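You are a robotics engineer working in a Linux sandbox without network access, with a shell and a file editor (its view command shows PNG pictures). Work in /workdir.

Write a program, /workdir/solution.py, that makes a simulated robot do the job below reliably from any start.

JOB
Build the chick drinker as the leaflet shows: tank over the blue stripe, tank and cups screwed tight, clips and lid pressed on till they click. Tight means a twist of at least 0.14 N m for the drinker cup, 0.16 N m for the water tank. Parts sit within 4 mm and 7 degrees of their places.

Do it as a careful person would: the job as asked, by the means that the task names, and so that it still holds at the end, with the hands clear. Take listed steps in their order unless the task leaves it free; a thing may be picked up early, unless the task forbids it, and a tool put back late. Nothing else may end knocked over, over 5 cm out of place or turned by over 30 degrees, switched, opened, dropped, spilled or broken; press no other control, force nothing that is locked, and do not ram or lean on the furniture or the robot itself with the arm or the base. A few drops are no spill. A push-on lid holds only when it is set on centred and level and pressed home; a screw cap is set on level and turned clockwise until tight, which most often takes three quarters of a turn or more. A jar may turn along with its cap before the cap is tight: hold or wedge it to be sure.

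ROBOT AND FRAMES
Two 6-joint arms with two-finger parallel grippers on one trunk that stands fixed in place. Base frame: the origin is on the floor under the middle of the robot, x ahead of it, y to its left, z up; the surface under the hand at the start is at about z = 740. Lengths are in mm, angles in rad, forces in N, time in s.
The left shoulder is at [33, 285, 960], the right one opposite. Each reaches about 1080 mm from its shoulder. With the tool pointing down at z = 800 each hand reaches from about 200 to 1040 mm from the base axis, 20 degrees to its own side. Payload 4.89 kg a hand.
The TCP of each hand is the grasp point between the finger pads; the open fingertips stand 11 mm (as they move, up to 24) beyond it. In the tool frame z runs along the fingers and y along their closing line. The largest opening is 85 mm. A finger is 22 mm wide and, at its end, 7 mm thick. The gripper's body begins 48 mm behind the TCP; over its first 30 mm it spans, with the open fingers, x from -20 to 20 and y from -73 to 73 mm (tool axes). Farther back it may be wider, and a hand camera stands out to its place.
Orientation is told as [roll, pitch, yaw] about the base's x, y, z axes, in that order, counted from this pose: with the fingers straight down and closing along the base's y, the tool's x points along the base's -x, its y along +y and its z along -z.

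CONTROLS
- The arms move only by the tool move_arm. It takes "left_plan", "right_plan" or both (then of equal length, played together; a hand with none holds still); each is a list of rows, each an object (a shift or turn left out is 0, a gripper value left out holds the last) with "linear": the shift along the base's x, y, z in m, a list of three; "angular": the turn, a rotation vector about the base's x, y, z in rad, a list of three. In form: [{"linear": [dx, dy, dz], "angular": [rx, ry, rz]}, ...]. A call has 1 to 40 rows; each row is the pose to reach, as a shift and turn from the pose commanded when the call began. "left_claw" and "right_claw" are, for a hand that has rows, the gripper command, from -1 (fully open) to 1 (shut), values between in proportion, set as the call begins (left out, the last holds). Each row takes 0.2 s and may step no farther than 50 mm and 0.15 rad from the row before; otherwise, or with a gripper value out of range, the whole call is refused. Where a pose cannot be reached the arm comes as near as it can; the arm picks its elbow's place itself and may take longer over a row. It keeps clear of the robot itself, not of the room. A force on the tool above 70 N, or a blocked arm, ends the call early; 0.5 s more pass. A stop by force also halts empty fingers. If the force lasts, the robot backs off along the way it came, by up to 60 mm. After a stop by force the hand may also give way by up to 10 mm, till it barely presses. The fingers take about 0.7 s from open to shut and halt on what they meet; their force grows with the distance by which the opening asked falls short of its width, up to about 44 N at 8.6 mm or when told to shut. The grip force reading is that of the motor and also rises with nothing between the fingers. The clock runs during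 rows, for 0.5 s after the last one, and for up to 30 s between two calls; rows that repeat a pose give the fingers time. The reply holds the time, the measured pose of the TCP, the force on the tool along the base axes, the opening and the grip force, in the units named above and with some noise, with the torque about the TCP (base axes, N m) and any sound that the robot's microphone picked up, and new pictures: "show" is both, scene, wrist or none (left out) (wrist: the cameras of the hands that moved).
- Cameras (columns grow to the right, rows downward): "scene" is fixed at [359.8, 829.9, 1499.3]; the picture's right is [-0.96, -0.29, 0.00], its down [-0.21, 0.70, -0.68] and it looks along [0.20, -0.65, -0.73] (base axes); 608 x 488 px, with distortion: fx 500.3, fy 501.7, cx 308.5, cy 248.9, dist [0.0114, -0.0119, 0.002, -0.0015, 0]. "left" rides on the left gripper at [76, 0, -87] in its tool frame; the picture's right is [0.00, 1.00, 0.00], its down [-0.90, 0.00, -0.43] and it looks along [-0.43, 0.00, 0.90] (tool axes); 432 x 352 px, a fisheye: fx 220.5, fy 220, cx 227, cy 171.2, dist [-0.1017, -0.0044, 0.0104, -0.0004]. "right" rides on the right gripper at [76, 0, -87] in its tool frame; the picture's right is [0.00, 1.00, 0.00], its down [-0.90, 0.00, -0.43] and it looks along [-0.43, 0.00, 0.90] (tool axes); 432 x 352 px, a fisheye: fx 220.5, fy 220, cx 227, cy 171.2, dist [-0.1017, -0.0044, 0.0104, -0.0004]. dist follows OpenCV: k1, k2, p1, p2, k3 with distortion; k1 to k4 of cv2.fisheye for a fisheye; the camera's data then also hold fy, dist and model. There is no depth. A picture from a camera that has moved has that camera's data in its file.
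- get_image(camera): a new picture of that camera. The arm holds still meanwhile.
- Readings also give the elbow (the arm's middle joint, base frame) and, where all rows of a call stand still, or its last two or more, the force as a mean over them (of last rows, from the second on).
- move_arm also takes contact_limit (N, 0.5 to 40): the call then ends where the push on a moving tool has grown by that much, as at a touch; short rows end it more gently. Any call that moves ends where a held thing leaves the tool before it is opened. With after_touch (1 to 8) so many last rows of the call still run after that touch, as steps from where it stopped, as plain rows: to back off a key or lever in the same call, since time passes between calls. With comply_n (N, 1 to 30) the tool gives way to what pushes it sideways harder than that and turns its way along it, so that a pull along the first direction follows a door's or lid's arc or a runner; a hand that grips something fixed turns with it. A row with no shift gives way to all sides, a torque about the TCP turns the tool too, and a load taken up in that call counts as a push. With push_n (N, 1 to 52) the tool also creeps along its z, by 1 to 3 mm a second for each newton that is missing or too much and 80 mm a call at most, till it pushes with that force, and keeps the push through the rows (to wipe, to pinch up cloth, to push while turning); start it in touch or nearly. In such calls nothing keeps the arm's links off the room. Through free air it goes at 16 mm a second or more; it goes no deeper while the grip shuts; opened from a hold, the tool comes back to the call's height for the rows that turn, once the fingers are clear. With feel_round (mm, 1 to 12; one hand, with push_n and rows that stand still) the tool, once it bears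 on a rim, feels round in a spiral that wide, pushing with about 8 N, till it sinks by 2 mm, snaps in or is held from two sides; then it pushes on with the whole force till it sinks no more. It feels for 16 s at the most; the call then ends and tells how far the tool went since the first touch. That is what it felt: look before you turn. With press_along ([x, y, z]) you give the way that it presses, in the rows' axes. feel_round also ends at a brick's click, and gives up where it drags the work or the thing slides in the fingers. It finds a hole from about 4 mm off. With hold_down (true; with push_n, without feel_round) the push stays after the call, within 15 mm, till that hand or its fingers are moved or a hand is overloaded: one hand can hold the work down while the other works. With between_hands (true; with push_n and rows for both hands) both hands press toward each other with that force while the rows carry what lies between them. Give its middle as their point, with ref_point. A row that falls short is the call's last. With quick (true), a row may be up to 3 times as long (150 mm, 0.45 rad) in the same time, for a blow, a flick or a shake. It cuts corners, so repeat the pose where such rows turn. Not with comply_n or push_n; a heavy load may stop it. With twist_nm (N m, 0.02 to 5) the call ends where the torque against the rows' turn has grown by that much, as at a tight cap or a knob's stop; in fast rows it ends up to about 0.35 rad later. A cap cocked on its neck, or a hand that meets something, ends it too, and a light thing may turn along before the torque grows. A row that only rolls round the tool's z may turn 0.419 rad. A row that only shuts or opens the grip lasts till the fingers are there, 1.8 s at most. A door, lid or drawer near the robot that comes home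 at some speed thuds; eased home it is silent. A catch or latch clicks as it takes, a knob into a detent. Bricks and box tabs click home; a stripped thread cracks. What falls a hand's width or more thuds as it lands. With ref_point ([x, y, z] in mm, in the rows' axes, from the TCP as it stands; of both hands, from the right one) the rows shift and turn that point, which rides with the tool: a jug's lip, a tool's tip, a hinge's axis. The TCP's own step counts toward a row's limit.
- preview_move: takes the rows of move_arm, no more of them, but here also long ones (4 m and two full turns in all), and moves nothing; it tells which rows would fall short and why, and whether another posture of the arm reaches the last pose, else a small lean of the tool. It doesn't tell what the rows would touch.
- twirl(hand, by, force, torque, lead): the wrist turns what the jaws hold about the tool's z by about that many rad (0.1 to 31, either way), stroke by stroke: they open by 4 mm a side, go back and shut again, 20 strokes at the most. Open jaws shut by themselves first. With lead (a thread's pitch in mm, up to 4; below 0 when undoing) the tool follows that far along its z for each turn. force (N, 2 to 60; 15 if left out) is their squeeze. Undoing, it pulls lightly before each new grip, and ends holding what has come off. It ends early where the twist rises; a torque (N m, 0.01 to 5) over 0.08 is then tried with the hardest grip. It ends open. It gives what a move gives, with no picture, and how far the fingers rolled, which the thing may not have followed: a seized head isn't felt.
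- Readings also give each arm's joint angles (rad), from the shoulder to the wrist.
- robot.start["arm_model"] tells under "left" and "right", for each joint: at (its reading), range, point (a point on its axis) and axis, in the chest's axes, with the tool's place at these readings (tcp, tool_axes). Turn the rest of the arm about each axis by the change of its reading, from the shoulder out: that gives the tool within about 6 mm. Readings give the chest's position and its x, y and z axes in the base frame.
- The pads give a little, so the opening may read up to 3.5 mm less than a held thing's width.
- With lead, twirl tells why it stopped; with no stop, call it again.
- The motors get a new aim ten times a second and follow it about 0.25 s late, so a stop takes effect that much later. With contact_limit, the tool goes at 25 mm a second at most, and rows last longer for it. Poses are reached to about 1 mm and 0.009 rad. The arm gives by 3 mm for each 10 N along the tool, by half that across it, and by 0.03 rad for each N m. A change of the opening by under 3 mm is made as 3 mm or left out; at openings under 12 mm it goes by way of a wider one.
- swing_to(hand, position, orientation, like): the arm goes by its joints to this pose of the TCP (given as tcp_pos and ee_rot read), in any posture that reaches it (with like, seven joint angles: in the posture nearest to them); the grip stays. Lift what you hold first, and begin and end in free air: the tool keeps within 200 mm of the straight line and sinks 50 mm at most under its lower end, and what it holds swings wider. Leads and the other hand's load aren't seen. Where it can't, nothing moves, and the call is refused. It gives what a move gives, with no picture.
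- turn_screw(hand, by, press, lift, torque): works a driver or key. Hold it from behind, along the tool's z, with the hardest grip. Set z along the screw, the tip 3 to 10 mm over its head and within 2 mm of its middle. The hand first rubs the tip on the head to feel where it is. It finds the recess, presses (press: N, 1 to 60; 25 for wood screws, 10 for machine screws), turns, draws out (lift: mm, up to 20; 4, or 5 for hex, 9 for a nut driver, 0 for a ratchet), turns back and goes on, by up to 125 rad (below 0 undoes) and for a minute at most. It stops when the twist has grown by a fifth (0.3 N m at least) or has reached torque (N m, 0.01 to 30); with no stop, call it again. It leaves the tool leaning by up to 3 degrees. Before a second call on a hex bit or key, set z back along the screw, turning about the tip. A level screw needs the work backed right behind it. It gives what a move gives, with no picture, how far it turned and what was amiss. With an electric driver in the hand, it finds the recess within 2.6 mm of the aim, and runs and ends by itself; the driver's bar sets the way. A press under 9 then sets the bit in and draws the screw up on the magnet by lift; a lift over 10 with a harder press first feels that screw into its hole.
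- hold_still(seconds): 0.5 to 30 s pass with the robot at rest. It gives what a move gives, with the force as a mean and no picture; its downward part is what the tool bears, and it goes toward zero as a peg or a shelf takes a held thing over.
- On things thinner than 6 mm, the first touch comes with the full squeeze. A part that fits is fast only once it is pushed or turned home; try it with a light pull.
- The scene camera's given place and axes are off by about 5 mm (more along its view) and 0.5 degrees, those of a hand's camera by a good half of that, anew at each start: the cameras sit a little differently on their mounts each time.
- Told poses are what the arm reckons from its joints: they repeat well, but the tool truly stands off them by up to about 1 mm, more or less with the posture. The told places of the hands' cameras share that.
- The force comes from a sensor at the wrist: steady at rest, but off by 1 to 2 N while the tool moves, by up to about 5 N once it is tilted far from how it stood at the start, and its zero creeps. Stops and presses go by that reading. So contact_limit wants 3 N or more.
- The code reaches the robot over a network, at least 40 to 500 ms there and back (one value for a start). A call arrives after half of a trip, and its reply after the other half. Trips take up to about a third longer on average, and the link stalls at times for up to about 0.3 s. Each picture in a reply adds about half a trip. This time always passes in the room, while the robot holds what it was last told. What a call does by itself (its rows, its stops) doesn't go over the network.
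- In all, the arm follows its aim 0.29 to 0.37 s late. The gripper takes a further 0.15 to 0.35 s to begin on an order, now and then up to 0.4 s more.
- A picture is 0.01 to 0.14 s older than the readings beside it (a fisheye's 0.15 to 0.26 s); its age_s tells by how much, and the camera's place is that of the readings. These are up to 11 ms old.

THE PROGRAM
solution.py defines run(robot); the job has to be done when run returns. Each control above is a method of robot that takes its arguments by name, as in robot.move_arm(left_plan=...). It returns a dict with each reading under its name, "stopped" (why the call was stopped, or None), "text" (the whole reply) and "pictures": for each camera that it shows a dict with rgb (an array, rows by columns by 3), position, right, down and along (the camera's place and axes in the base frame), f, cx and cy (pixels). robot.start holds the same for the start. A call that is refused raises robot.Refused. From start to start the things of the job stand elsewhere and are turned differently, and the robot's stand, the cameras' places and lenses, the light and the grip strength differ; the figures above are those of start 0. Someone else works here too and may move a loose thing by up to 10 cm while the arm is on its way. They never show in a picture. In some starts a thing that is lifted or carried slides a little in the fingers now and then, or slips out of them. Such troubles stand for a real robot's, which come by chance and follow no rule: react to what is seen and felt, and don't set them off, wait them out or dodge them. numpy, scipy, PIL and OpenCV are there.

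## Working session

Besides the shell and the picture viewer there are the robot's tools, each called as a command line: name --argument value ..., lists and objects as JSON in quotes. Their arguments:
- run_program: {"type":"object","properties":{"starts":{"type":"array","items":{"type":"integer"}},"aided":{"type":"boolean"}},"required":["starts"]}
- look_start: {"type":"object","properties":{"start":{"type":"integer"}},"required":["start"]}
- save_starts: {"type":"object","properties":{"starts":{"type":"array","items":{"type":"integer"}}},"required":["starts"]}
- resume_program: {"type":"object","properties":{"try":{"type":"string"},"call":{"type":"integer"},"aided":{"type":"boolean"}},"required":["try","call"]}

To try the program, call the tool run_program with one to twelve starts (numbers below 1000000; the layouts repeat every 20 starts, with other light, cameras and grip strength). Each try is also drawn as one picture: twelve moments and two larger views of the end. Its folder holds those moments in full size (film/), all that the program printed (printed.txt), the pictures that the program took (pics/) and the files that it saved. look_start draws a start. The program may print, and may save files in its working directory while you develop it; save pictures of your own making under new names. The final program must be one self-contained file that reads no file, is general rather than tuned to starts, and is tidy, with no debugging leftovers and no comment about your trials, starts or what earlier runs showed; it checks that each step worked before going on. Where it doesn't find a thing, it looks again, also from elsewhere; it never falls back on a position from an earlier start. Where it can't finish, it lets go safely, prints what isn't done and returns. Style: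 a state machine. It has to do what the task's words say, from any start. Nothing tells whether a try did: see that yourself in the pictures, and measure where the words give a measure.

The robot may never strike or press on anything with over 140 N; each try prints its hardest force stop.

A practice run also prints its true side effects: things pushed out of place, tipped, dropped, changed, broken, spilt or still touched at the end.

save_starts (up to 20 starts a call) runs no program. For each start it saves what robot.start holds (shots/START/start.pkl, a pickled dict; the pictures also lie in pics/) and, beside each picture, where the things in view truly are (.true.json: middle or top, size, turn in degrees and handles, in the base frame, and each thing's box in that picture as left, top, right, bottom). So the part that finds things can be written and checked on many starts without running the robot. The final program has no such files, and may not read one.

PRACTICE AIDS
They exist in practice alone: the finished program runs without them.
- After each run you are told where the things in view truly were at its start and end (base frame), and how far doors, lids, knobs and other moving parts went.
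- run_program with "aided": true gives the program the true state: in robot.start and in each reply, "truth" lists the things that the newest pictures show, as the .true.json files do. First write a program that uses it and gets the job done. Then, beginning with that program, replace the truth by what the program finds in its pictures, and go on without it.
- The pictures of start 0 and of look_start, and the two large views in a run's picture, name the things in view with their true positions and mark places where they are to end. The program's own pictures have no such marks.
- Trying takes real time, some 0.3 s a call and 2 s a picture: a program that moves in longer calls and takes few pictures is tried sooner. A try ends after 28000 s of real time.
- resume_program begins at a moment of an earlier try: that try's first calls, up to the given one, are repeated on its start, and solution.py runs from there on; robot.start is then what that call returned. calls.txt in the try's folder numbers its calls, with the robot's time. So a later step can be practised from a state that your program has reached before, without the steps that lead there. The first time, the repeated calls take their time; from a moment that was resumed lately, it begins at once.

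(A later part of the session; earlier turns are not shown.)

View /workdir/tmp/c.png

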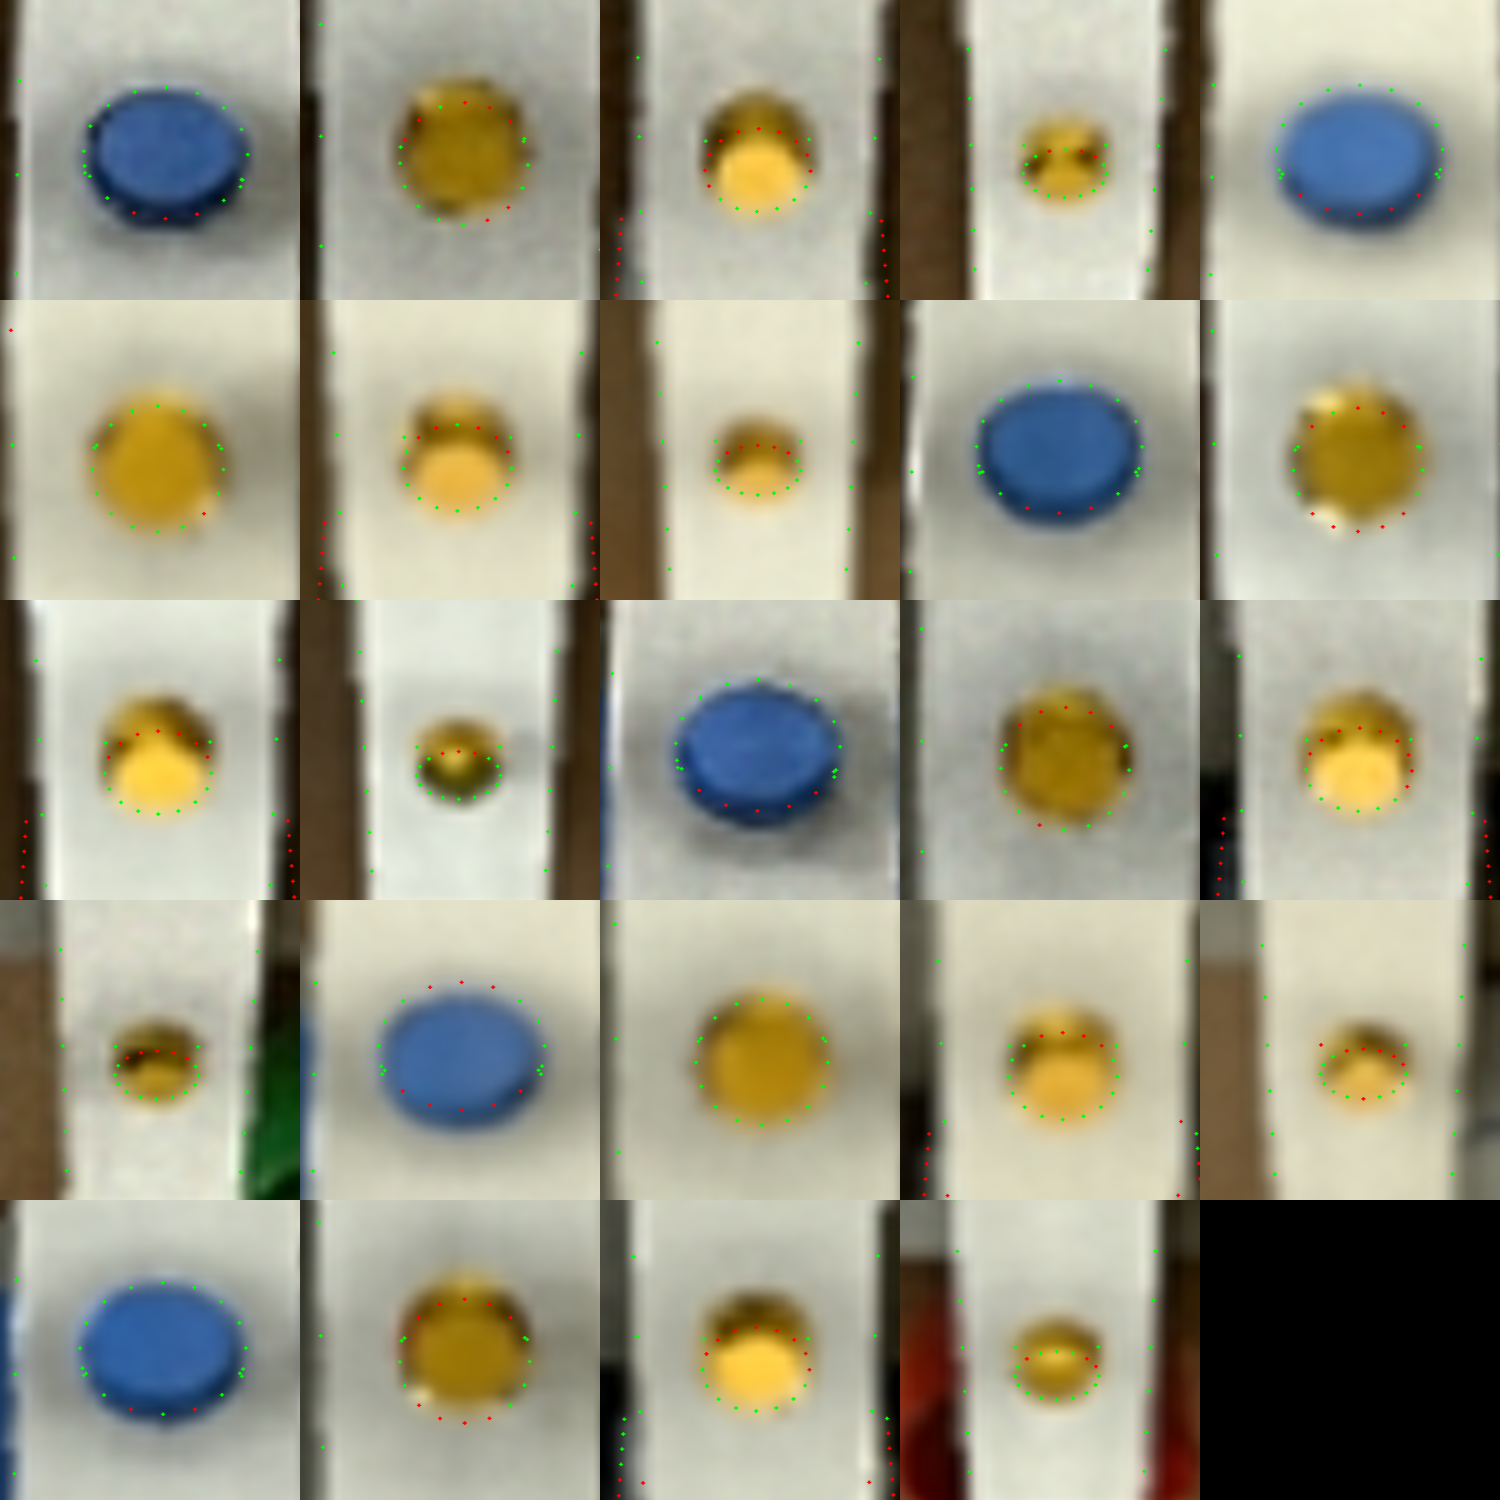

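```bash
cd /workdir && wc -l src/*.py && cat src/a_geometry.py
```

```text
  378 src/a_geometry.py
  444 src/b_vision.py
  388 src/c_arm.py
  396 src/d_job.py
 1606 total
"""Builds the chick drinker in the order of the leaflet.

The hand cameras find the parts by colour and shape, are calibrated on them, and measure each part
and its seat by their edges just before use. A part that no arm can take straight to its seat is
first set down within better reach. The work is a state machine, see Job. Lengths are in mm.
"""
import enum
import functools
import itertools
import operator
import re
from dataclasses import dataclass

import cv2
import numpy as np
from scipy.spatial.transform import Rotation
import builtins, pickle, time  #DBG
LOG = open('log.txt', 'w')  #DBG
np.set_printoptions(precision=2, suppress=True, linewidth=200)  #DBG
def log(*a): builtins.print(*a, file=LOG, flush=True)  #DBG

TABLE = 740.0
UP = np.array([0.0, 0.0, 1.0])
TOOL_DOWN = np.diag([-1.0, 1.0, -1.0])
norm = np.linalg.norm
first = operator.itemgetter(0)


# ------------------------------------------------------------------------------------ geometry

def turned(vector):
    """The rotation matrix of a rotation vector."""
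    return Rotation.from_rotvec(vector).as_matrix()


def turn_of(matrix):
    """The rotation vector of a rotation matrix."""
    return Rotation.from_matrix(matrix).as_rotvec()


def wrapped(angle):
    return (angle + np.pi) % (2 * np.pi) - np.pi


class Frame:
    """A rigid pose: an origin, and three axes as the columns of a matrix."""

    def __init__(self, origin=(0, 0, 0), axes=np.eye(3)):
        self.origin = np.array(origin, float)
        self.axes = np.array(axes, float)

    @staticmethod
    def upright(x, y, z, yaw=0.0):
        cos, sin = np.cos(yaw), np.sin(yaw)
        return Frame((x, y, z), [[cos, -sin, 0], [sin, cos, 0], [0, 0, 1]])

    def __mul__(self, other):
        return Frame(self.outer(other.origin), self.axes @ other.axes)

    def inverse(self):
        return Frame(self.inner(np.zeros(3)), self.axes.T)

    def outer(self, points):
        return points @ self.axes.T + self.origin

    def inner(self, points):
        return (points - self.origin) @ self.axes

    def shifted(self, by):
        return Frame(self.origin + by, self.axes)

    def nudged(self, twist):
        """This pose after a shift and a turn, both in its own axes."""
        return self * Frame(twist[:3], turned(twist[3:]))

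    @property
    def yaw(self):
        return np.arctan2(-self.axes[0, 1], self.axes[1, 1])

    @property
    def tilt(self):
        return np.arccos(min(1.0, abs(self.axes[2, 2])))
    def __repr__(self): return '<%.1f %.1f %.1f y%.3f t%.3f>' % (*self.origin, self.yaw, self.tilt)  #DBG


def tool_pose(x, y, z, yaw):
    return Frame.upright(x, y, z, yaw) * Frame(axes=TOOL_DOWN)


class Box:
    """A block between the given bounds; foot tells whether its lowest edges show."""

    def __init__(self, x, y, z, foot=False):
        self.low, self.high = np.sort(np.array([x, y, z], float)).T
        points, tangents = [], []
        for axis, length in enumerate(self.high - self.low):
            if length < 5:
                continue
            count = int(min(length / 2.5, 10 + length / 12))
            for one in (self.low, self.high):
                for other in (self.low, self.high):
                    line = np.empty((count, 3))
                    line[:, axis] = np.linspace(self.low[axis] + 2, self.high[axis] - 2, count)
                    line[:, axis - 1], line[:, axis - 2] = one[axis - 1], other[axis - 2]
                    if foot or line[0, 2] > self.low[2]:
                        points.append(line)
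                        tangents.append(np.tile(np.eye(3)[axis], (count, 1)))
        self.lines = np.vstack(points), np.vstack(tangents)
        self.corners = np.array(list(itertools.product(*zip(self.low, self.high))))

    def edges(self, eye):
        """Points on the edges that an eye may see, and the edges' directions there."""
        return self.lines

    def passage(self, points, ways):
        """The fractions of their ways at which rays from points enter and leave the solid."""
        low, high = (self.low + 0.1 - points) / ways, (self.high - 0.1 - points) / ways
        return np.minimum(low, high).max(1), np.maximum(low, high).min(1)

    def flat_distance(self, points):
        """The signed distance from the solid's outline as seen from above."""
        beyond = np.maximum(self.low - points, points - self.high)[..., :2]
        return norm(np.maximum(beyond, 0), axis=-1) + np.minimum(beyond.max(-1), 0)


class Drum:
    """An upright cylinder; bore is the radius of its open mouth, foot as for Box."""

    def __init__(self, radius, z, x=0.0, y=0.0, bore=0.0, foot=False):
        self.radius, self.middle = radius, np.array([x, y], float)
        self.low = np.array([x - radius, y - radius, z[0]])
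        self.high = np.array([x + radius, y + radius, z[1]])
        self.rims = [(radius, z[1])] + [(bore, z[1])] * (bore > 0) + [(radius, z[0])] * foot

    def edges(self, eye):
        points, tangents = [], []
        angles = np.linspace(0, 2 * np.pi, 4 * int(3 + self.radius / 3), endpoint=False)
        ring = np.c_[np.cos(angles), np.sin(angles)]
        for radius, z in self.rims:
            points.append(np.c_[self.middle + radius * ring, np.full(len(ring), z)])
            tangents.append(np.cross(UP, np.c_[ring, np.zeros(len(ring))]))
        way = eye[:2] - self.middle
        heights = np.arange(self.low[2] + 2.5, self.high[2] - 2, 2 + self.high[2] / 50)
        if norm(way) > 1.5 * self.radius:
            for side in (-1, 1):
                angle = np.arctan2(way[1], way[0]) + side * np.arccos(self.radius / norm(way))
                flank = self.middle + self.radius * np.array([np.cos(angle), np.sin(angle)])
                points.append(np.c_[np.tile(flank, (len(heights), 1)), heights])
                tangents.append(np.tile(UP, (len(heights), 1)))
        return np.vstack(points), np.vstack(tangents)

    def passage(self, points, ways):
        start, way = points[:, :2] - self.middle, ways[:, :2]
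        square, mixed = (way * way).sum(1), (start * way).sum(1)
        root = np.sqrt(mixed ** 2 - square * ((start * start).sum(1) - (self.radius - 0.1) ** 2))
        low = (self.low[2] + 0.1 - points[:, 2]) / ways[:, 2]
        high = (self.high[2] - 0.1 - points[:, 2]) / ways[:, 2]
        return (np.maximum((-mixed - root) / square, np.minimum(low, high)),
                np.minimum((root - mixed) / square, np.maximum(low, high)))

    def flat_distance(self, points):
        return norm(points[..., :2] - self.middle, axis=-1) - self.radius


def solid_distance(solid, points):
    """The distance of points from a box or drum, below zero inside it."""
    flat = solid.flat_distance(points)
    upright = np.maximum(solid.low[2] - points[..., 2], points[..., 2] - solid.high[2])
    outside = np.hypot(np.maximum(flat, 0), np.maximum(upright, 0))
    return outside + np.minimum(np.maximum(flat, upright), 0)


# --------------------------------------------------------------------------------- the things

@dataclass(frozen=True)
class Mark:
    """A colour expected at height z: within the solid (band None) or in a band round it."""
    colour: str
    z: float
    solids: tuple
    band: tuple = None
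    weight: float = 1.0


@dataclass(frozen=True)
class Grip:
    """The jaws' gap, the fingertips' height over the foot, and the place and turn on the part."""
    width: float
    tips: float
    along: float = 0.0
    turn: float = 0.0


@dataclass(frozen=True, eq=False)
class Kind:
    """A sort of thing, about the middle of its foot.

    It looks the same after a turn by period, which is 0 if it is round. The first mark has its
    main colour, the first grip is the one to assemble it with, and badges are coloured points
    that tell its ends apart.
    """
    name: str
    count: int
    period: float
    solids: tuple
    marks: tuple
    grips: tuple = ()
    badges: tuple = ()

    def bounds(self):
        low = np.min([solid.low for solid in self.solids], 0)
        return Box(*np.c_[low, np.max([solid.high for solid in self.solids], 0)])

    def hull(self):
        """A grid of points that fills the bounds."""
        spans = zip(self.bounds.low, self.bounds.high)
        lines = [np.linspace(low, high, int((high - low) / 25) + 2) for low, high in spans]
        return np.array(list(itertools.product(*lines)))

    @property
    def turns(self):
        """The turns about its upright after which it looks the same."""
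        return np.arange(0, FULL - 0.01, self.period or FULL / 24)

    @property
    def radius(self):
        return norm(self.bounds.high[:2]) if self.period else self.bounds.high[0]


def on_table(colour, *slices):
    """Marks for solids of one colour, sliced at given heights, with bare table round them."""
    marks = [Mark(colour, z, solids) for z, *solids in slices]
    return (*marks, *(Mark('table', z, solids, (4, 13), 1 / len(slices)) for z, *solids in slices))


def both(size):
    return -size, size


SADDLES, BLUE_STUD, BRASS_STUDS = (-80, 80), -122, (-40, 40, 120)
FULL, HALF, ROUND = 2 * np.pi, np.pi, 0.0


def define_kinds():
    """The kinds of things, in the order in which they are looked for."""
    base, stripe = Box(both(150), both(50), (0, 40)), Box((-140, -104), both(40), (39, 40.2))
    saddles = []
    for x in SADDLES:
        span = (x - 7, x + 7)
        saddles += [Box(span, both(36.5), (39, 42)), Box(span, both(11.5), (39, 56))]
        for side in (-1, 1):
            saddles += [Box(span, (11.5 * side, 18 * side), (40, 78)),
                        Drum(3.9, (41, 44), x, 28 * side)]
    yield Kind('stand', 1, FULL, (base, stripe, *saddles),
               (Mark('light', 40, [Box((-60, 60), both(45), (0, 40))]), Mark('blue', 40, [stripe]),
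                Mark('table', 30, [base], (4, 16), 0.7)),
               badges=[('blue', (-122, y, 40.5)) for y in (-33, 33)])

    marks = [Mark('paper', 0, [Box((2, 40), both(210), (0, 1))]),
             Mark('table', 0, [Box((-18, -2), both(210), (0, 1))])]
    for side in (-1, 1):
        marks += [Mark('paper', 0, [Box((2, 25), (185 * side, 210 * side), (0, 1))], None, 0.6),
                  Mark('table', 0, [Box((-5, 15), (213 * side, 240 * side), (0, 1))], None, 0.6)]
    slope = [Box((z / 2, 205), both(218), (z, z + 27)) for z in range(0, 270, 27)]
    yield Kind('leaflet', 1, FULL, slope, marks)

    bowl = Drum(25, (13, 38), bore=22.4, foot=True)
    yield Kind('cup', 3, ROUND, (bowl, Drum(11, (0, 14))), on_table('red', (16, bowl), (36, bowl)),
               [Grip(50, 20)])

    disc, stem = Drum(15, (0, 12.5)), Drum(6.3, (12, 42))
    yield Kind('float', 3, ROUND, (disc, stem), on_table('yellow', (7, disc)), [Grip(12.7, 26.5)])

    collar, basket = Drum(27, (24, 40), bore=23.5), Drum(23, (0, 25))
    yield Kind('strainer', 1, ROUND, (collar, basket),
               on_table('green', (8, basket), (38, collar)), [Grip(54, 26.5)])

    cover, knob = Drum(27, (6, 10)), Drum(9, (9, 28))
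    yield Kind('lid', 1, ROUND, (cover, knob, Drum(22, (0, 7))), on_table('blue', (8, cover)),
               [Grip(18, 14.5)])

    tube = Box(both(160), both(11), (0, 22))
    studs = [Drum(5.9, (21, 30), BLUE_STUD), *(Drum(4.8, (21, 28), x) for x in BRASS_STUDS)]
    ribs = [Box((66.5 * end, 72.5 * end), (10 * side, 14 * side), (0, 22))
            for end in (-1, 1) for side in (-1, 1)]
    yield Kind('pipe', 1, FULL, (tube, *studs, *ribs), on_table('light', (20, tube)),
               [Grip(22, 7)], [('blue', (BLUE_STUD, 0, 30.5))])

    barrel = Drum(27, (14, 140), bore=24)
    yield Kind('tank', 1, ROUND, (barrel, Drum(14, (0, 15))),
               (*on_table('pale', (25, barrel)), Mark('pale', 135, [barrel])), [Grip(54, 112)])

    bridge = Box(both(7), both(22.5), (15, 19), foot=True)
    legs = [Box(both(7), (18.5 * side, 22.5 * side), (0, 19)) for side in (-1, 1)]
    yield Kind('clip', 2, HALF, (bridge, *legs), on_table('black', (16, bridge)),
               [Grip(45, 5), Grip(14, 5, turn=HALF / 2)])

    head, spigot = Box((-2, 18), both(12), (0, 24)), Box((-18, -1), both(7.8), (4.2, 19.8), True)
    yield Kind('plug', 2, FULL, (head, spigot), on_table('grey', (14, head, spigot)),
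               [Grip(24, 5, along=10), Grip(36, 4, turn=HALF / 2)])


KINDS = {kind.name: kind for kind in define_kinds()}


class Thing:
    """One thing and where it is: on the table, or borne by a host (a thing or an arm)."""

    def __init__(self, kind, pose):
        self.kind, self.host, self.offset = kind, None, pose

    @property
    def pose(self):
        return self.host.pose * self.offset if self.host else self.offset

    @pose.setter
    def pose(self, pose):
        self.offset = self.host.pose.inverse() * pose if self.host else pose

    @property
    def middle(self):
        return self.pose.outer(UP * self.kind.bounds.high[2] / 2)

    def attach(self, host, pose=None):
        pose = pose or self.pose
        self.host = host
        self.pose = pose

    def rests_on(self, other):
        return self is other or isinstance(self.host, Thing) and self.host.rests_on(other)

    def distance(self, points):
        """The distance of each point from the thing; rough where all of them are far off."""
        points = self.pose.inner(points)
        rough = solid_distance(self.kind.bounds, points)
        if rough.min() > 110:
            return rough
        return np.min([solid_distance(solid, points) for solid in self.kind.solids], 0)

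    def hides(self, points, eye):
        """Which of the points the thing hides from the eye."""
        pose = self.pose
        points = pose.inner(points)
        ways = pose.inner(eye) - points

        def blocks(solid):
            with np.errstate(all='ignore'):
                enter, leave = solid.passage(points, ways)
            return (leave > np.maximum(enter, 0)) & (enter < 1)

        rough = blocks(self.kind.bounds)
        return np.any([blocks(solid) for solid in self.kind.solids], 0) if rough.any() else rough
    def __repr__(self): return self.kind.name + repr(self.pose)  #DBG


def fingertip(width):
    """How far the fingertips stand beyond the TCP at this opening."""
    return float(np.interp(width, (21, 42, 64, 85), (23.6, 21.6, 17.5, 11)))


@functools.lru_cache(64)
def finger_balls(width):
    """Balls (x, y, z, radius) in the tool frame that cover the fingers and the palm."""
    gap, tip = width / 2, fingertip(width)
    joint, knuckle = (gap + 26, tip - 47), (51 + 0.17 * width, -67 - 0.15 * width)
    finger = [(x, gap + 3.5, tip - 4.5, 5) for x in (-7, 0, 7)]
    finger += [(x, gap + 5.5, tip - back, 6.5) for x in (-6, 6) for back in (13, 22, 31)]
    links = [(gap + 8, tip - 45), (gap + 17, tip - 47), *np.linspace(joint, knuckle, 4)]
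    finger += [(x, *place, 9.5) for x in (-7, 7) for place in links]
    finger.append((0, gap / 2 + 10, tip / 2 - 66, 21))
    finger = np.array(finger)
    return np.vstack([finger, finger * (1, -1, 1, 1), (0, 0, -90, 41)])


BODY_BALLS = np.array([(0, 0, -125, 43), (0, 0, -165, 43), (0, 0, -205, 43), (0, 0, -242, 62),
                       (78, 0, -100, 28), (55, 0, -128, 24), (-42, 0, -150, 30)], float)
```

```bash
cd /workdir && cat src/b_vision.py
```

```text
# -------------------------------------------------------------------------------------- seeing

FIELD = 1.0  # the greatest angle from its axis at which a hand camera sees


def ramp(value, none, full):
    return np.clip((value - none) / (full - none), 0, 1).astype(np.float32)


class Camera:
    """What is learnt of one hand camera: the error of its told place, and the table's tint."""

    def __init__(self):
        self.error = Frame()
        self.tints = []


class View:
    """One picture of a hand camera, with the fingers as they stood."""

    def __init__(self, camera, picture, tool, width):
        self.camera, self.lens = camera, picture
        axes = np.array([picture[axis] for axis in ('right', 'down', 'along')]).T
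        self.told = Frame(picture['position'], Rotation.from_matrix(axes).as_matrix())
        self.image = cv2.GaussianBlur(picture['rgb'].astype(np.float32), (0, 0), 0.6)
        red, green, blue = cv2.split(np.log(cv2.GaussianBlur(self.image, (0, 0), 0.5) + 4))
        self.tint = cv2.merge([red - green, blue - green, green])
        balls = finger_balls(round(width))
        self.fingers = tool.outer(balls[:, :3]), balls[:, 3]
        self.colours = {}
        self.tool, self.width = tool, width  #DBG
        if tool.origin[2] > TABLE + 200:
            self.note_table_tint()

    @property
    def pose(self):
        return self.told * self.camera.error

    def bent(self, angle):
        """Where the fisheye shows a ray at this angle from its axis, in focal lengths."""
        return angle * np.polyval([*self.lens['dist'][::-1], 1], angle * angle)

    def project(self, points):
        """The pixels at which points appear, and whether they lie within the fisheye's field."""
        x, y, z = np.moveaxis(self.pose.inner(points), -1, 0)
        aside = np.hypot(x, y) + 1e-9
        angle = np.arctan2(aside, z)
        scale = self.bent(angle) / aside
        column = x * scale * self.lens['f'] + self.lens['cx']
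        row = y * scale * self.lens['fy'] + self.lens['cy']
        rows, columns = self.image.shape[:2]
        within = (angle < FIELD) & (abs(column - columns / 2) < columns / 2 - 5)
        return np.stack([column, row], -1), within & (abs(row - rows / 2) < rows / 2 - 5)

    @staticmethod
    def sample(image, pixels):
        """The image's values at a two-dimensional array of pixels."""
        return cv2.remap(image, pixels.astype(np.float32), None, cv2.INTER_LINEAR)

    def unmasked(self):
        """An image that is 1 where the room shows and 0 where the gripper does."""
        image = np.ones(self.image.shape[:2], np.float32)
        around = np.array(np.meshgrid(*[(-1, -0.5, 0, 0.5, 1)] * 3)).reshape(3, -1).T + 1e-6
        around /= norm(around, axis=1, keepdims=True)
        for middle, radius in zip(*self.fingers):
            pixels = self.project(middle + (radius + 3) * around)[0]
            cv2.fillConvexPoly(image, cv2.convexHull(pixels.astype(np.int32)), 0)
        return image

    def shows(self, points, things):
        """Which points lie in the picture, hidden neither by the fingers nor by the things."""
        eye = self.pose.origin
        shown = self.project(points)[1]
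        middles, radii = self.fingers
        length = norm(points - eye, axis=1, keepdims=True)
        ahead = (points - eye) / length @ (middles - eye).T
        slack = (radii + 1) ** 2 - (((middles - eye) ** 2).sum(1) - ahead ** 2)
        shown &= ~((slack > 0) & (ahead - np.sqrt(abs(slack)) < length)).any(1)
        for thing in things:
            if shown.any():
                shown[shown] = ~thing.hides(points[shown], eye)
        return shown

    def rays(self):
        """The way that each pixel looks, in the camera's axes."""
        row, column = np.indices(self.image.shape[:2])
        x = (column - self.lens['cx']) / self.lens['f']
        y = (row - self.lens['cy']) / self.lens['fy']
        aside, angles = np.hypot(x, y) + 1e-9, np.linspace(0, 1.5, 150)
        angle = np.interp(aside, self.bent(angles), angles)
        return np.dstack([x / aside * np.sin(angle), y / aside * np.sin(angle), np.cos(angle)])

    def silhouette(self, thing, things):
        """Masks of the thing's visible pixels and of a rim round them, and the share that shows."""
        inside, rim = np.zeros((2, *self.image.shape[:2]), bool)
        pixels, within = self.project(thing.pose.outer(thing.kind.bounds.corners))
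        if within.mean() < 0.3:
            return inside, rim, 0.0
        (left, top), (right, bottom) = np.maximum(pixels.min(0) - 14, 0), pixels.max(0) + 14
        crop = np.s_[int(top):int(bottom), int(left):int(right)]
        rays = self.rays[crop]
        points, eye = self.pose.outer(1500 * rays.reshape(-1, 3)), self.pose.origin
        shape = thing.hides(points, eye).reshape(rays.shape[:2])
        clear = (self.unmasked[crop] > 0) & (rays[..., 2] > np.cos(FIELD))
        away = cv2.distanceTransform((~shape).astype(np.uint8), cv2.DIST_L2, 3)
        inside[crop], rim[crop] = shape & clear, (away > 1.2) & (away < 5) & clear
        for other in things:
            if other is not thing and not other.kind.name == 'leaflet':
                covered = other.hides(points, eye).reshape(shape.shape)
                rim[crop] &= ~covered
                if norm(other.middle - eye) < norm(thing.middle - eye) or other.rests_on(thing):
                    inside[crop] &= ~covered
        return inside, rim, inside.sum() / max(1, shape.sum())

    def note_table_tint(self):
        x, y = np.meshgrid(np.arange(450, 900, 10), np.arange(-350, 550, 10))
        pixels, within = self.project(np.dstack([x, y, np.full(x.shape, TABLE)]))
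        within &= self.sample(self.unmasked, pixels) > 0.5
        if within.sum() > 500:
            self.camera.tints.append(np.median(self.sample(self.tint, pixels)[within], 0))

    def colour(self, name):
        """An image of how much each pixel has the named colour, judged against the table's."""
        if not self.colours:
            red, blue, light = cv2.split(self.tint - np.median(self.camera.tints, 0))
            warmth = 1 + 1.26 * red - 1.7 * blue  # 0 for grey, 1 for the table's brown
            hue = 0.8 * red + 0.6 * blue  # above 0 towards red, below 0 towards green
            tan = ramp(abs(hue), 0.35, 0.2)
            plain = tan * ramp(abs(warmth + 0.1), 0.75, 0.45)
            black = tan * ramp(light, -0.05, -0.35) * ramp(warmth, 1.3, 0.8)
            table = tan * ramp(warmth, 0.35, 0.6) * ramp(light, 0.6, 0.35) * (1 - black)
            self.colours = dict(
                table=table,
                black=black,
                red=ramp(hue, 0.2, 0.4),
                yellow=ramp(hue, -0.2, -0.4) * ramp(warmth, 1.2, 1.6) * ramp(light, 0, 0.3),
                green=ramp(hue, -0.25, -0.55) * ramp(warmth, 1.8, 1.3),
                blue=ramp(warmth, -0.6, -1.1),
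                grey=plain * ramp(light, -0.9, -0.3) * ramp(light, 0.8, 0.5),
                pale=plain * ramp(light, -0.8, -0.3),
                light=plain * ramp(light, 0.1, 0.4),
                paper=(1 - table) * ramp(light, 0.2, 0.7))
        return self.colours[name]


class TopView:
    """Pictures laid over each other as seen from straight above, within a window (x0, x1, y0, y1)."""
    CELL = 2.5

    def __init__(self, views, window):
        self.views = views
        self.x, self.y = np.meshgrid(np.arange(*window[:2], self.CELL),
                                     np.arange(*window[2:], self.CELL), indexing='ij')
        self.sights, self.layers = {}, {}

    def layer(self, colour, z):
        """How much each cell at height z over the table has the colour; nearer views count more."""
        if z not in self.sights:
            points = np.dstack([self.x, self.y, np.full(self.x.shape, TABLE + z)])
            self.sights[z] = []
            for view in self.views:
                pixels, within = view.project(points)
                nearness = (400 / norm(points - view.pose.origin, axis=-1)) ** 4
                weight = within * view.sample(view.unmasked, pixels) * nearness
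                self.sights[z].append((view, pixels.astype(np.float32), weight.astype(np.float32)))
        if (colour, z) not in self.layers:
            total = sum(weight * view.sample(view.colour(colour), pixels)
                        for view, pixels, weight in self.sights[z])
            weights = sum(weight for _, _, weight in self.sights[z])
            self.layers[colour, z] = (total + 0.003) / (weights + 0.01)
        return self.layers[colour, z]

    def likeness(self, kind, yaw):
        """How well the kind's marks agree with the pictures at each cell, from 0 to 1."""
        score = 1.0
        for mark in kind.marks:
            size = max(norm(np.maximum(-solid.low, solid.high)[:2]) for solid in mark.solids)
            count = int((size + 16) / self.CELL)
            steps = np.arange(-count, count + 1) * self.CELL
            x, y = np.meshgrid(steps, steps, indexing='ij')
            points = Frame.upright(0, 0, 0, yaw).inner(np.dstack([x, y, 0 * x]))
            distance = np.min([solid.flat_distance(points) for solid in mark.solids], 0)
            near, far = mark.band or (-np.inf, -1)
            kernel = np.clip(np.minimum(distance - near, far - distance) / self.CELL + 0.5, 0, 1)
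            share = cv2.filter2D(self.layer(mark.colour, mark.z), -1, kernel / kernel.sum(),
                                 borderType=cv2.BORDER_REPLICATE)
            score = score * (1 - mark.weight + mark.weight * share)
        return score

    def find(self, kind):
        """The poses in which such a thing may stand, the likeliest first."""
        yaws = [0.0]
        if kind.name == 'leaflet':
            yaws = np.arange(-0.5, 0.5, 0.02)
        elif kind.period:
            yaws = np.arange(0, kind.period, max(0.06, 4 / kind.radius))
        best, best_yaw = np.zeros((2, *self.x.shape))
        for yaw in yaws:
            score = self.likeness(kind, yaw)
            best_yaw[score > best] = yaw
            best = np.maximum(best, score)
        while best.max() > 0.12:
            cell = np.unravel_index(best.argmax(), best.shape)
            yield Frame.upright(self.x[cell], self.y[cell], TABLE, best_yaw[cell])
            best[np.hypot(self.x - self.x[cell], self.y - self.y[cell]) < kind.radius + 10] = 0


# How far a fit may shift (mm) and turn (rad) a thing, along and about its own axes.
SLIDING = np.array([8, 8, 0, 0, 0, 0.2])
SEATED = np.array([3, 3, 0, 0, 0, 0.01])
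HELD = np.array([0, 0, 7, 0, 0, 0])
MOUNTED_CAMERA = np.array([4, 4, 4, 0.01, 0.01, 0.01])


class Outline:
    """The edge points of a thing, and of all it bears, that a view should show."""

    def __init__(self, view, root, things):
        self.view, self.root = view, root
        points, tangents = [], []
        for thing in things:
            if thing.rests_on(root):
                pose = thing.pose
                for solid in thing.kind.solids:
                    places, ways = solid.edges(pose.inner(view.pose.origin))
                    points.append(pose.outer(places))
                    tangents.append(ways @ pose.axes.T)
        points, tangents = np.vstack(points), np.vstack(tangents)
        pixels = view.project(points)[0]
        along = view.project(points + tangents)[0] - pixels
        length = norm(along, axis=1)
        shown = view.shows(points, things) & (length > 0.25)
        self.points, self.pixels = points[shown], pixels[shown]
        self.along = along[shown] / length[shown, None]
        self.across = self.along[:, ::-1] * (-1, 1)
        flow = [view.project(self.points + 0.1 * axis)[0] - self.pixels for axis in np.eye(3)]
        self.flow = 10 * np.stack([(way * self.across).sum(1) for way in flow], 1)

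    def __len__(self):
        return len(self.points)

    def lever(self, frame):
        """How many pixels across its edge each point moves for each twist of the frame."""
        moment = np.cross(self.points - frame.origin, self.flow)
        return np.hstack([self.flow @ frame.axes, moment @ frame.axes])

    def contrast(self, reach):
        """Offsets across the edges, in half pixels up to reach, and the contrast at each."""
        offsets = np.arange(-reach - 1, reach + 1.1, 0.5)
        line = self.pixels[:, None] + offsets[:, None] * self.across[:, None]
        profile = sum(self.view.sample(self.view.image, line + aside * self.along[:, None])
                      for aside in (-1, 0, 1)) / 3
        return offsets[1:-1], norm(profile[:, 2:] - profile[:, :-2], axis=-1)

    def misses(self, reach):
        """How many pixels off each point the clearest edge lies; NaN where there is none."""
        offsets, contrast = self.contrast(reach)
        peak = contrast[:, 1:-1].argmax(1) + 1
        before, top, after = (contrast[np.arange(len(peak)), peak + step] for step in (-1, 0, 1))
        fine = 0.25 * (before - after) / np.minimum(before - 2 * top + after, -1e-6)
        return np.where((top >= before) & (top >= after) & (top > 5), offsets[peak] + fine, np.nan)

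    def hits(self):
        """Which of the points have an edge close by."""
        return abs(self.misses(1.5)) < 0.9 if len(self) else np.zeros(0, bool)


def scan(views, thing, things, freedom):
    """Moves the thing to the best match of its edges, on a grid over the freest three twists."""
    outlines = [outline for view in views if len(outline := Outline(view, thing, things)) >= 12]
    if not outlines:
        return
    lever = np.vstack([outline.lever(thing.pose) for outline in outlines])
    contrast = np.vstack([outline.contrast(30)[1] for outline in outlines])
    sway = freedom * np.sqrt((lever ** 2).mean(0))
    counts = np.minimum(sway, 10).round().astype(int) * (sway >= np.sort(sway)[-3])
    grids = [np.arange(-count, count + 1) * size / max(pixels, 1e-9)
             for count, size, pixels in zip(counts, freedom, sway)]
    twists = np.array(np.meshgrid(*grids)).reshape(6, -1).T
    index = np.clip(np.round((twists @ lever.T + 30.5) * 2), 0, contrast.shape[1] - 1).astype(int)
    score = np.sqrt(np.minimum(contrast, 40))[np.arange(len(lever)), index].mean(1)
    score -= 0.05 * ((twists / np.maximum(freedom, 1e-9)) ** 2).sum(1)
    thing.pose = thing.pose.nudged(twists[score.argmax()])


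def adjust(views, movers, things, freedom, cameras=(), reaches=(2.5, 2, 1.5, 1.5)):
    """Fits the movers' poses, and the cameras' errors, to the edges in the views."""
    unknowns = [*movers, *cameras]
    spread = np.concatenate([freedom] * len(movers) + [MOUNTED_CAMERA] * len(cameras))
    spread[5:6 * len(movers):6] *= [bool(thing.kind.period) for thing in movers]
    moved = np.zeros(len(spread))
    for reach in reaches:
        rows, misses = [np.zeros((0, len(spread)))], [np.zeros(0)]
        for view in views:
            for index, thing in enumerate(movers):
                outline = Outline(view, thing, things)
                if len(outline) >= 12:
                    row = np.zeros((len(outline), len(unknowns), 6))
                    row[:, index] = outline.lever(thing.pose)
                    if cameras:
                        row[:, unknowns.index(view.camera)] = -outline.lever(view.pose)
                    rows.append(row.reshape(len(outline), -1) * spread)
                    misses.append(outline.misses(reach))
        rows, misses = np.vstack(rows), np.concatenate(misses)
        rows, misses = rows[np.isfinite(misses)], misses[np.isfinite(misses)]
        step = np.zeros(len(spread))
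        for _ in range(5):
            weights = 1 / (1 + ((misses - rows @ step) / (reach / 3)) ** 2)
            step = np.linalg.solve(rows.T * weights @ rows + np.eye(len(step)),
                                   rows.T @ (weights * misses) - moved)
        moved += step
        for unknown, twist in zip(unknowns, (step * spread).reshape(-1, 6)):
            if unknown in cameras:
                unknown.error = unknown.error.nudged(twist)
            else:
                unknown.pose = unknown.pose.nudged(twist)


def measure(views, thing, things, freedom):
    """Fits one thing to the views and tells how well its edges then agree with them."""
    freedom = freedom * (1, 1, 1, 1, 1, bool(thing.kind.period))
    scan(views, thing, things, freedom)
    adjust(views, [thing], things, freedom)
    hits = np.concatenate([Outline(view, thing, things).hits() for view in views])
    return hits.mean() if len(hits) >= 12 else 0.0


def presence(views, thing, things):
    """How clearly the thing's colour fills its silhouette and no more: at best 1."""
    scores, weights = [], []
    for view in views:
        inside, rim, share = view.silhouette(thing, things)
        if share > 0.3 and rim.any():
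            colour = view.colour(thing.kind.marks[0].colour)
            scores.append(colour[inside].mean() - colour[rim].mean())
            weights.append(share / norm(thing.middle - view.pose.origin) ** 4)
    return np.average(scores, weights=weights) if scores else 0.0


def badges_match(views, thing, things):
    """Whether those of the thing's badges that should show have their colour in some view."""
    seen = []
    for colour, point in thing.kind.badges:
        point = thing.pose.outer(np.array([point], float))
        seen += [view.sample(view.colour(colour), view.project(point)[0][None]).item()
                 for view in views if view.shows(point, things).all()]
    return not seen or max(seen) > 0.3


def window_round(place, size):
    return place[0] - size, place[0] + size, place[1] - size, place[1] + size


class World:
    """The things as far as they are known."""
    AREA = (280, 1260, -520, 760)
    CONVINCING = 1.05  # the least sum of agreeing edges and colour, each a share up to 1

    def __init__(self):
        self.things = []
        self.table = None  # the latest top view of the whole area
        self.last_seen = None  # where a thing was that has gone missing since

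    def all(self, name):
        return [thing for thing in self.things if thing.kind.name == name]

    def loose(self, name=None):
        """The parts that still stand on the table."""
        return [thing for thing in self.things
                if thing.kind.grips and not thing.host and name in (None, thing.kind.name)]

    def missing(self):
        return [kind for kind in KINDS.values() if len(self.all(kind.name)) < kind.count]

    def is_bare(self, place, radius):
        """Whether bare table was seen in a circle."""
        circle = np.hypot(self.table.x - place[0], self.table.y - place[1]) < radius
        return self.table.layer('table', 0)[circle].mean() > 0.85

    def is_vacant(self, place, but=None):
        others = [thing for thing in self.things if not thing.rests_on(but)]
        return all(thing.distance(place[None] + 12 * UP)[0] > 6 for thing in others)

    def rate(self, views, thing, pose):
        """Fits the thing to the views from about this pose; gives a score and the fitted pose."""
        views = sorted(views, key=lambda view: norm(view.pose.origin - pose.origin))
        views = [view for view in views if view.project(pose.origin)[1]][:4]
        things = [thing, *(other for other in self.things if other is not thing)]
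        before, results = thing.pose, [(0.0, pose)]
        for turn in (0, HALF) if thing.kind.period == FULL else (0,):
            thing.pose = pose * Frame.upright(0, 0, 0, turn)
            if views:
                score = measure(views, thing, things, SLIDING) + presence(views, thing, things)
                results.append((score * badges_match(views, thing, things), thing.pose))
                log('      rate', thing, '%.2f %.2f' % (score, results[-1][0]))  #DBG
        thing.pose = before
        return max(results, key=first)

    def discover(self, views, window=AREA):
        """Adds those of the missing things that the views show within the window."""
        top = TopView(views, window)
        if window == self.AREA:
            self.table = top
        for kind in self.missing():
            wanted = kind.count - len(self.all(kind.name))
            poses = (pose for pose in top.find(kind) if self.is_vacant(pose.origin))
            if kind.name == 'leaflet':
                self.things += [Thing(kind, pose) for pose in itertools.islice(poses, 1)]
                continue
            rated = [self.rate(views, Thing(kind, pose), pose)
                     for pose in itertools.islice(poses, wanted + 3)]
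            for score, pose in sorted(rated, key=first, reverse=True)[:wanted]:
                if score > self.CONVINCING and self.is_vacant(pose.origin):
                    self.things.append(Thing(kind, pose))

    def locate(self, views, thing):
        """Measures a thing on the table anew, also if it was moved; tells whether it was seen."""
        rated = [self.rate(views, thing, thing.pose)]
        if rated[0][0] < self.CONVINCING + 0.3:
            top = TopView(views, window_round(thing.pose.origin, 150 + thing.kind.radius))
            poses = (pose for pose in top.find(thing.kind) if self.is_vacant(pose.origin, thing))
            rated += [self.rate(views, thing, pose) for pose in itertools.islice(poses, 3)]
        score, pose = max(rated, key=first)
        if score > self.CONVINCING:
            thing.pose = pose
        return score > self.CONVINCING

    def review(self, view):
        """Follows or forgets the loose parts in whose place the view shows bare table."""
        for thing in self.loose():
            if norm(thing.middle - view.pose.origin) < 450:
                inside, _, share = view.silhouette(thing, self.things)
                if share > 0.7 and view.colour('table')[inside].mean() > 0.65:
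                    log('   gone', thing)  #DBG
                    if not self.locate([view], thing):
                        self.forget(thing)

    def forget(self, thing):
        self.things.remove(thing)
        self.last_seen = thing.pose.origin
```

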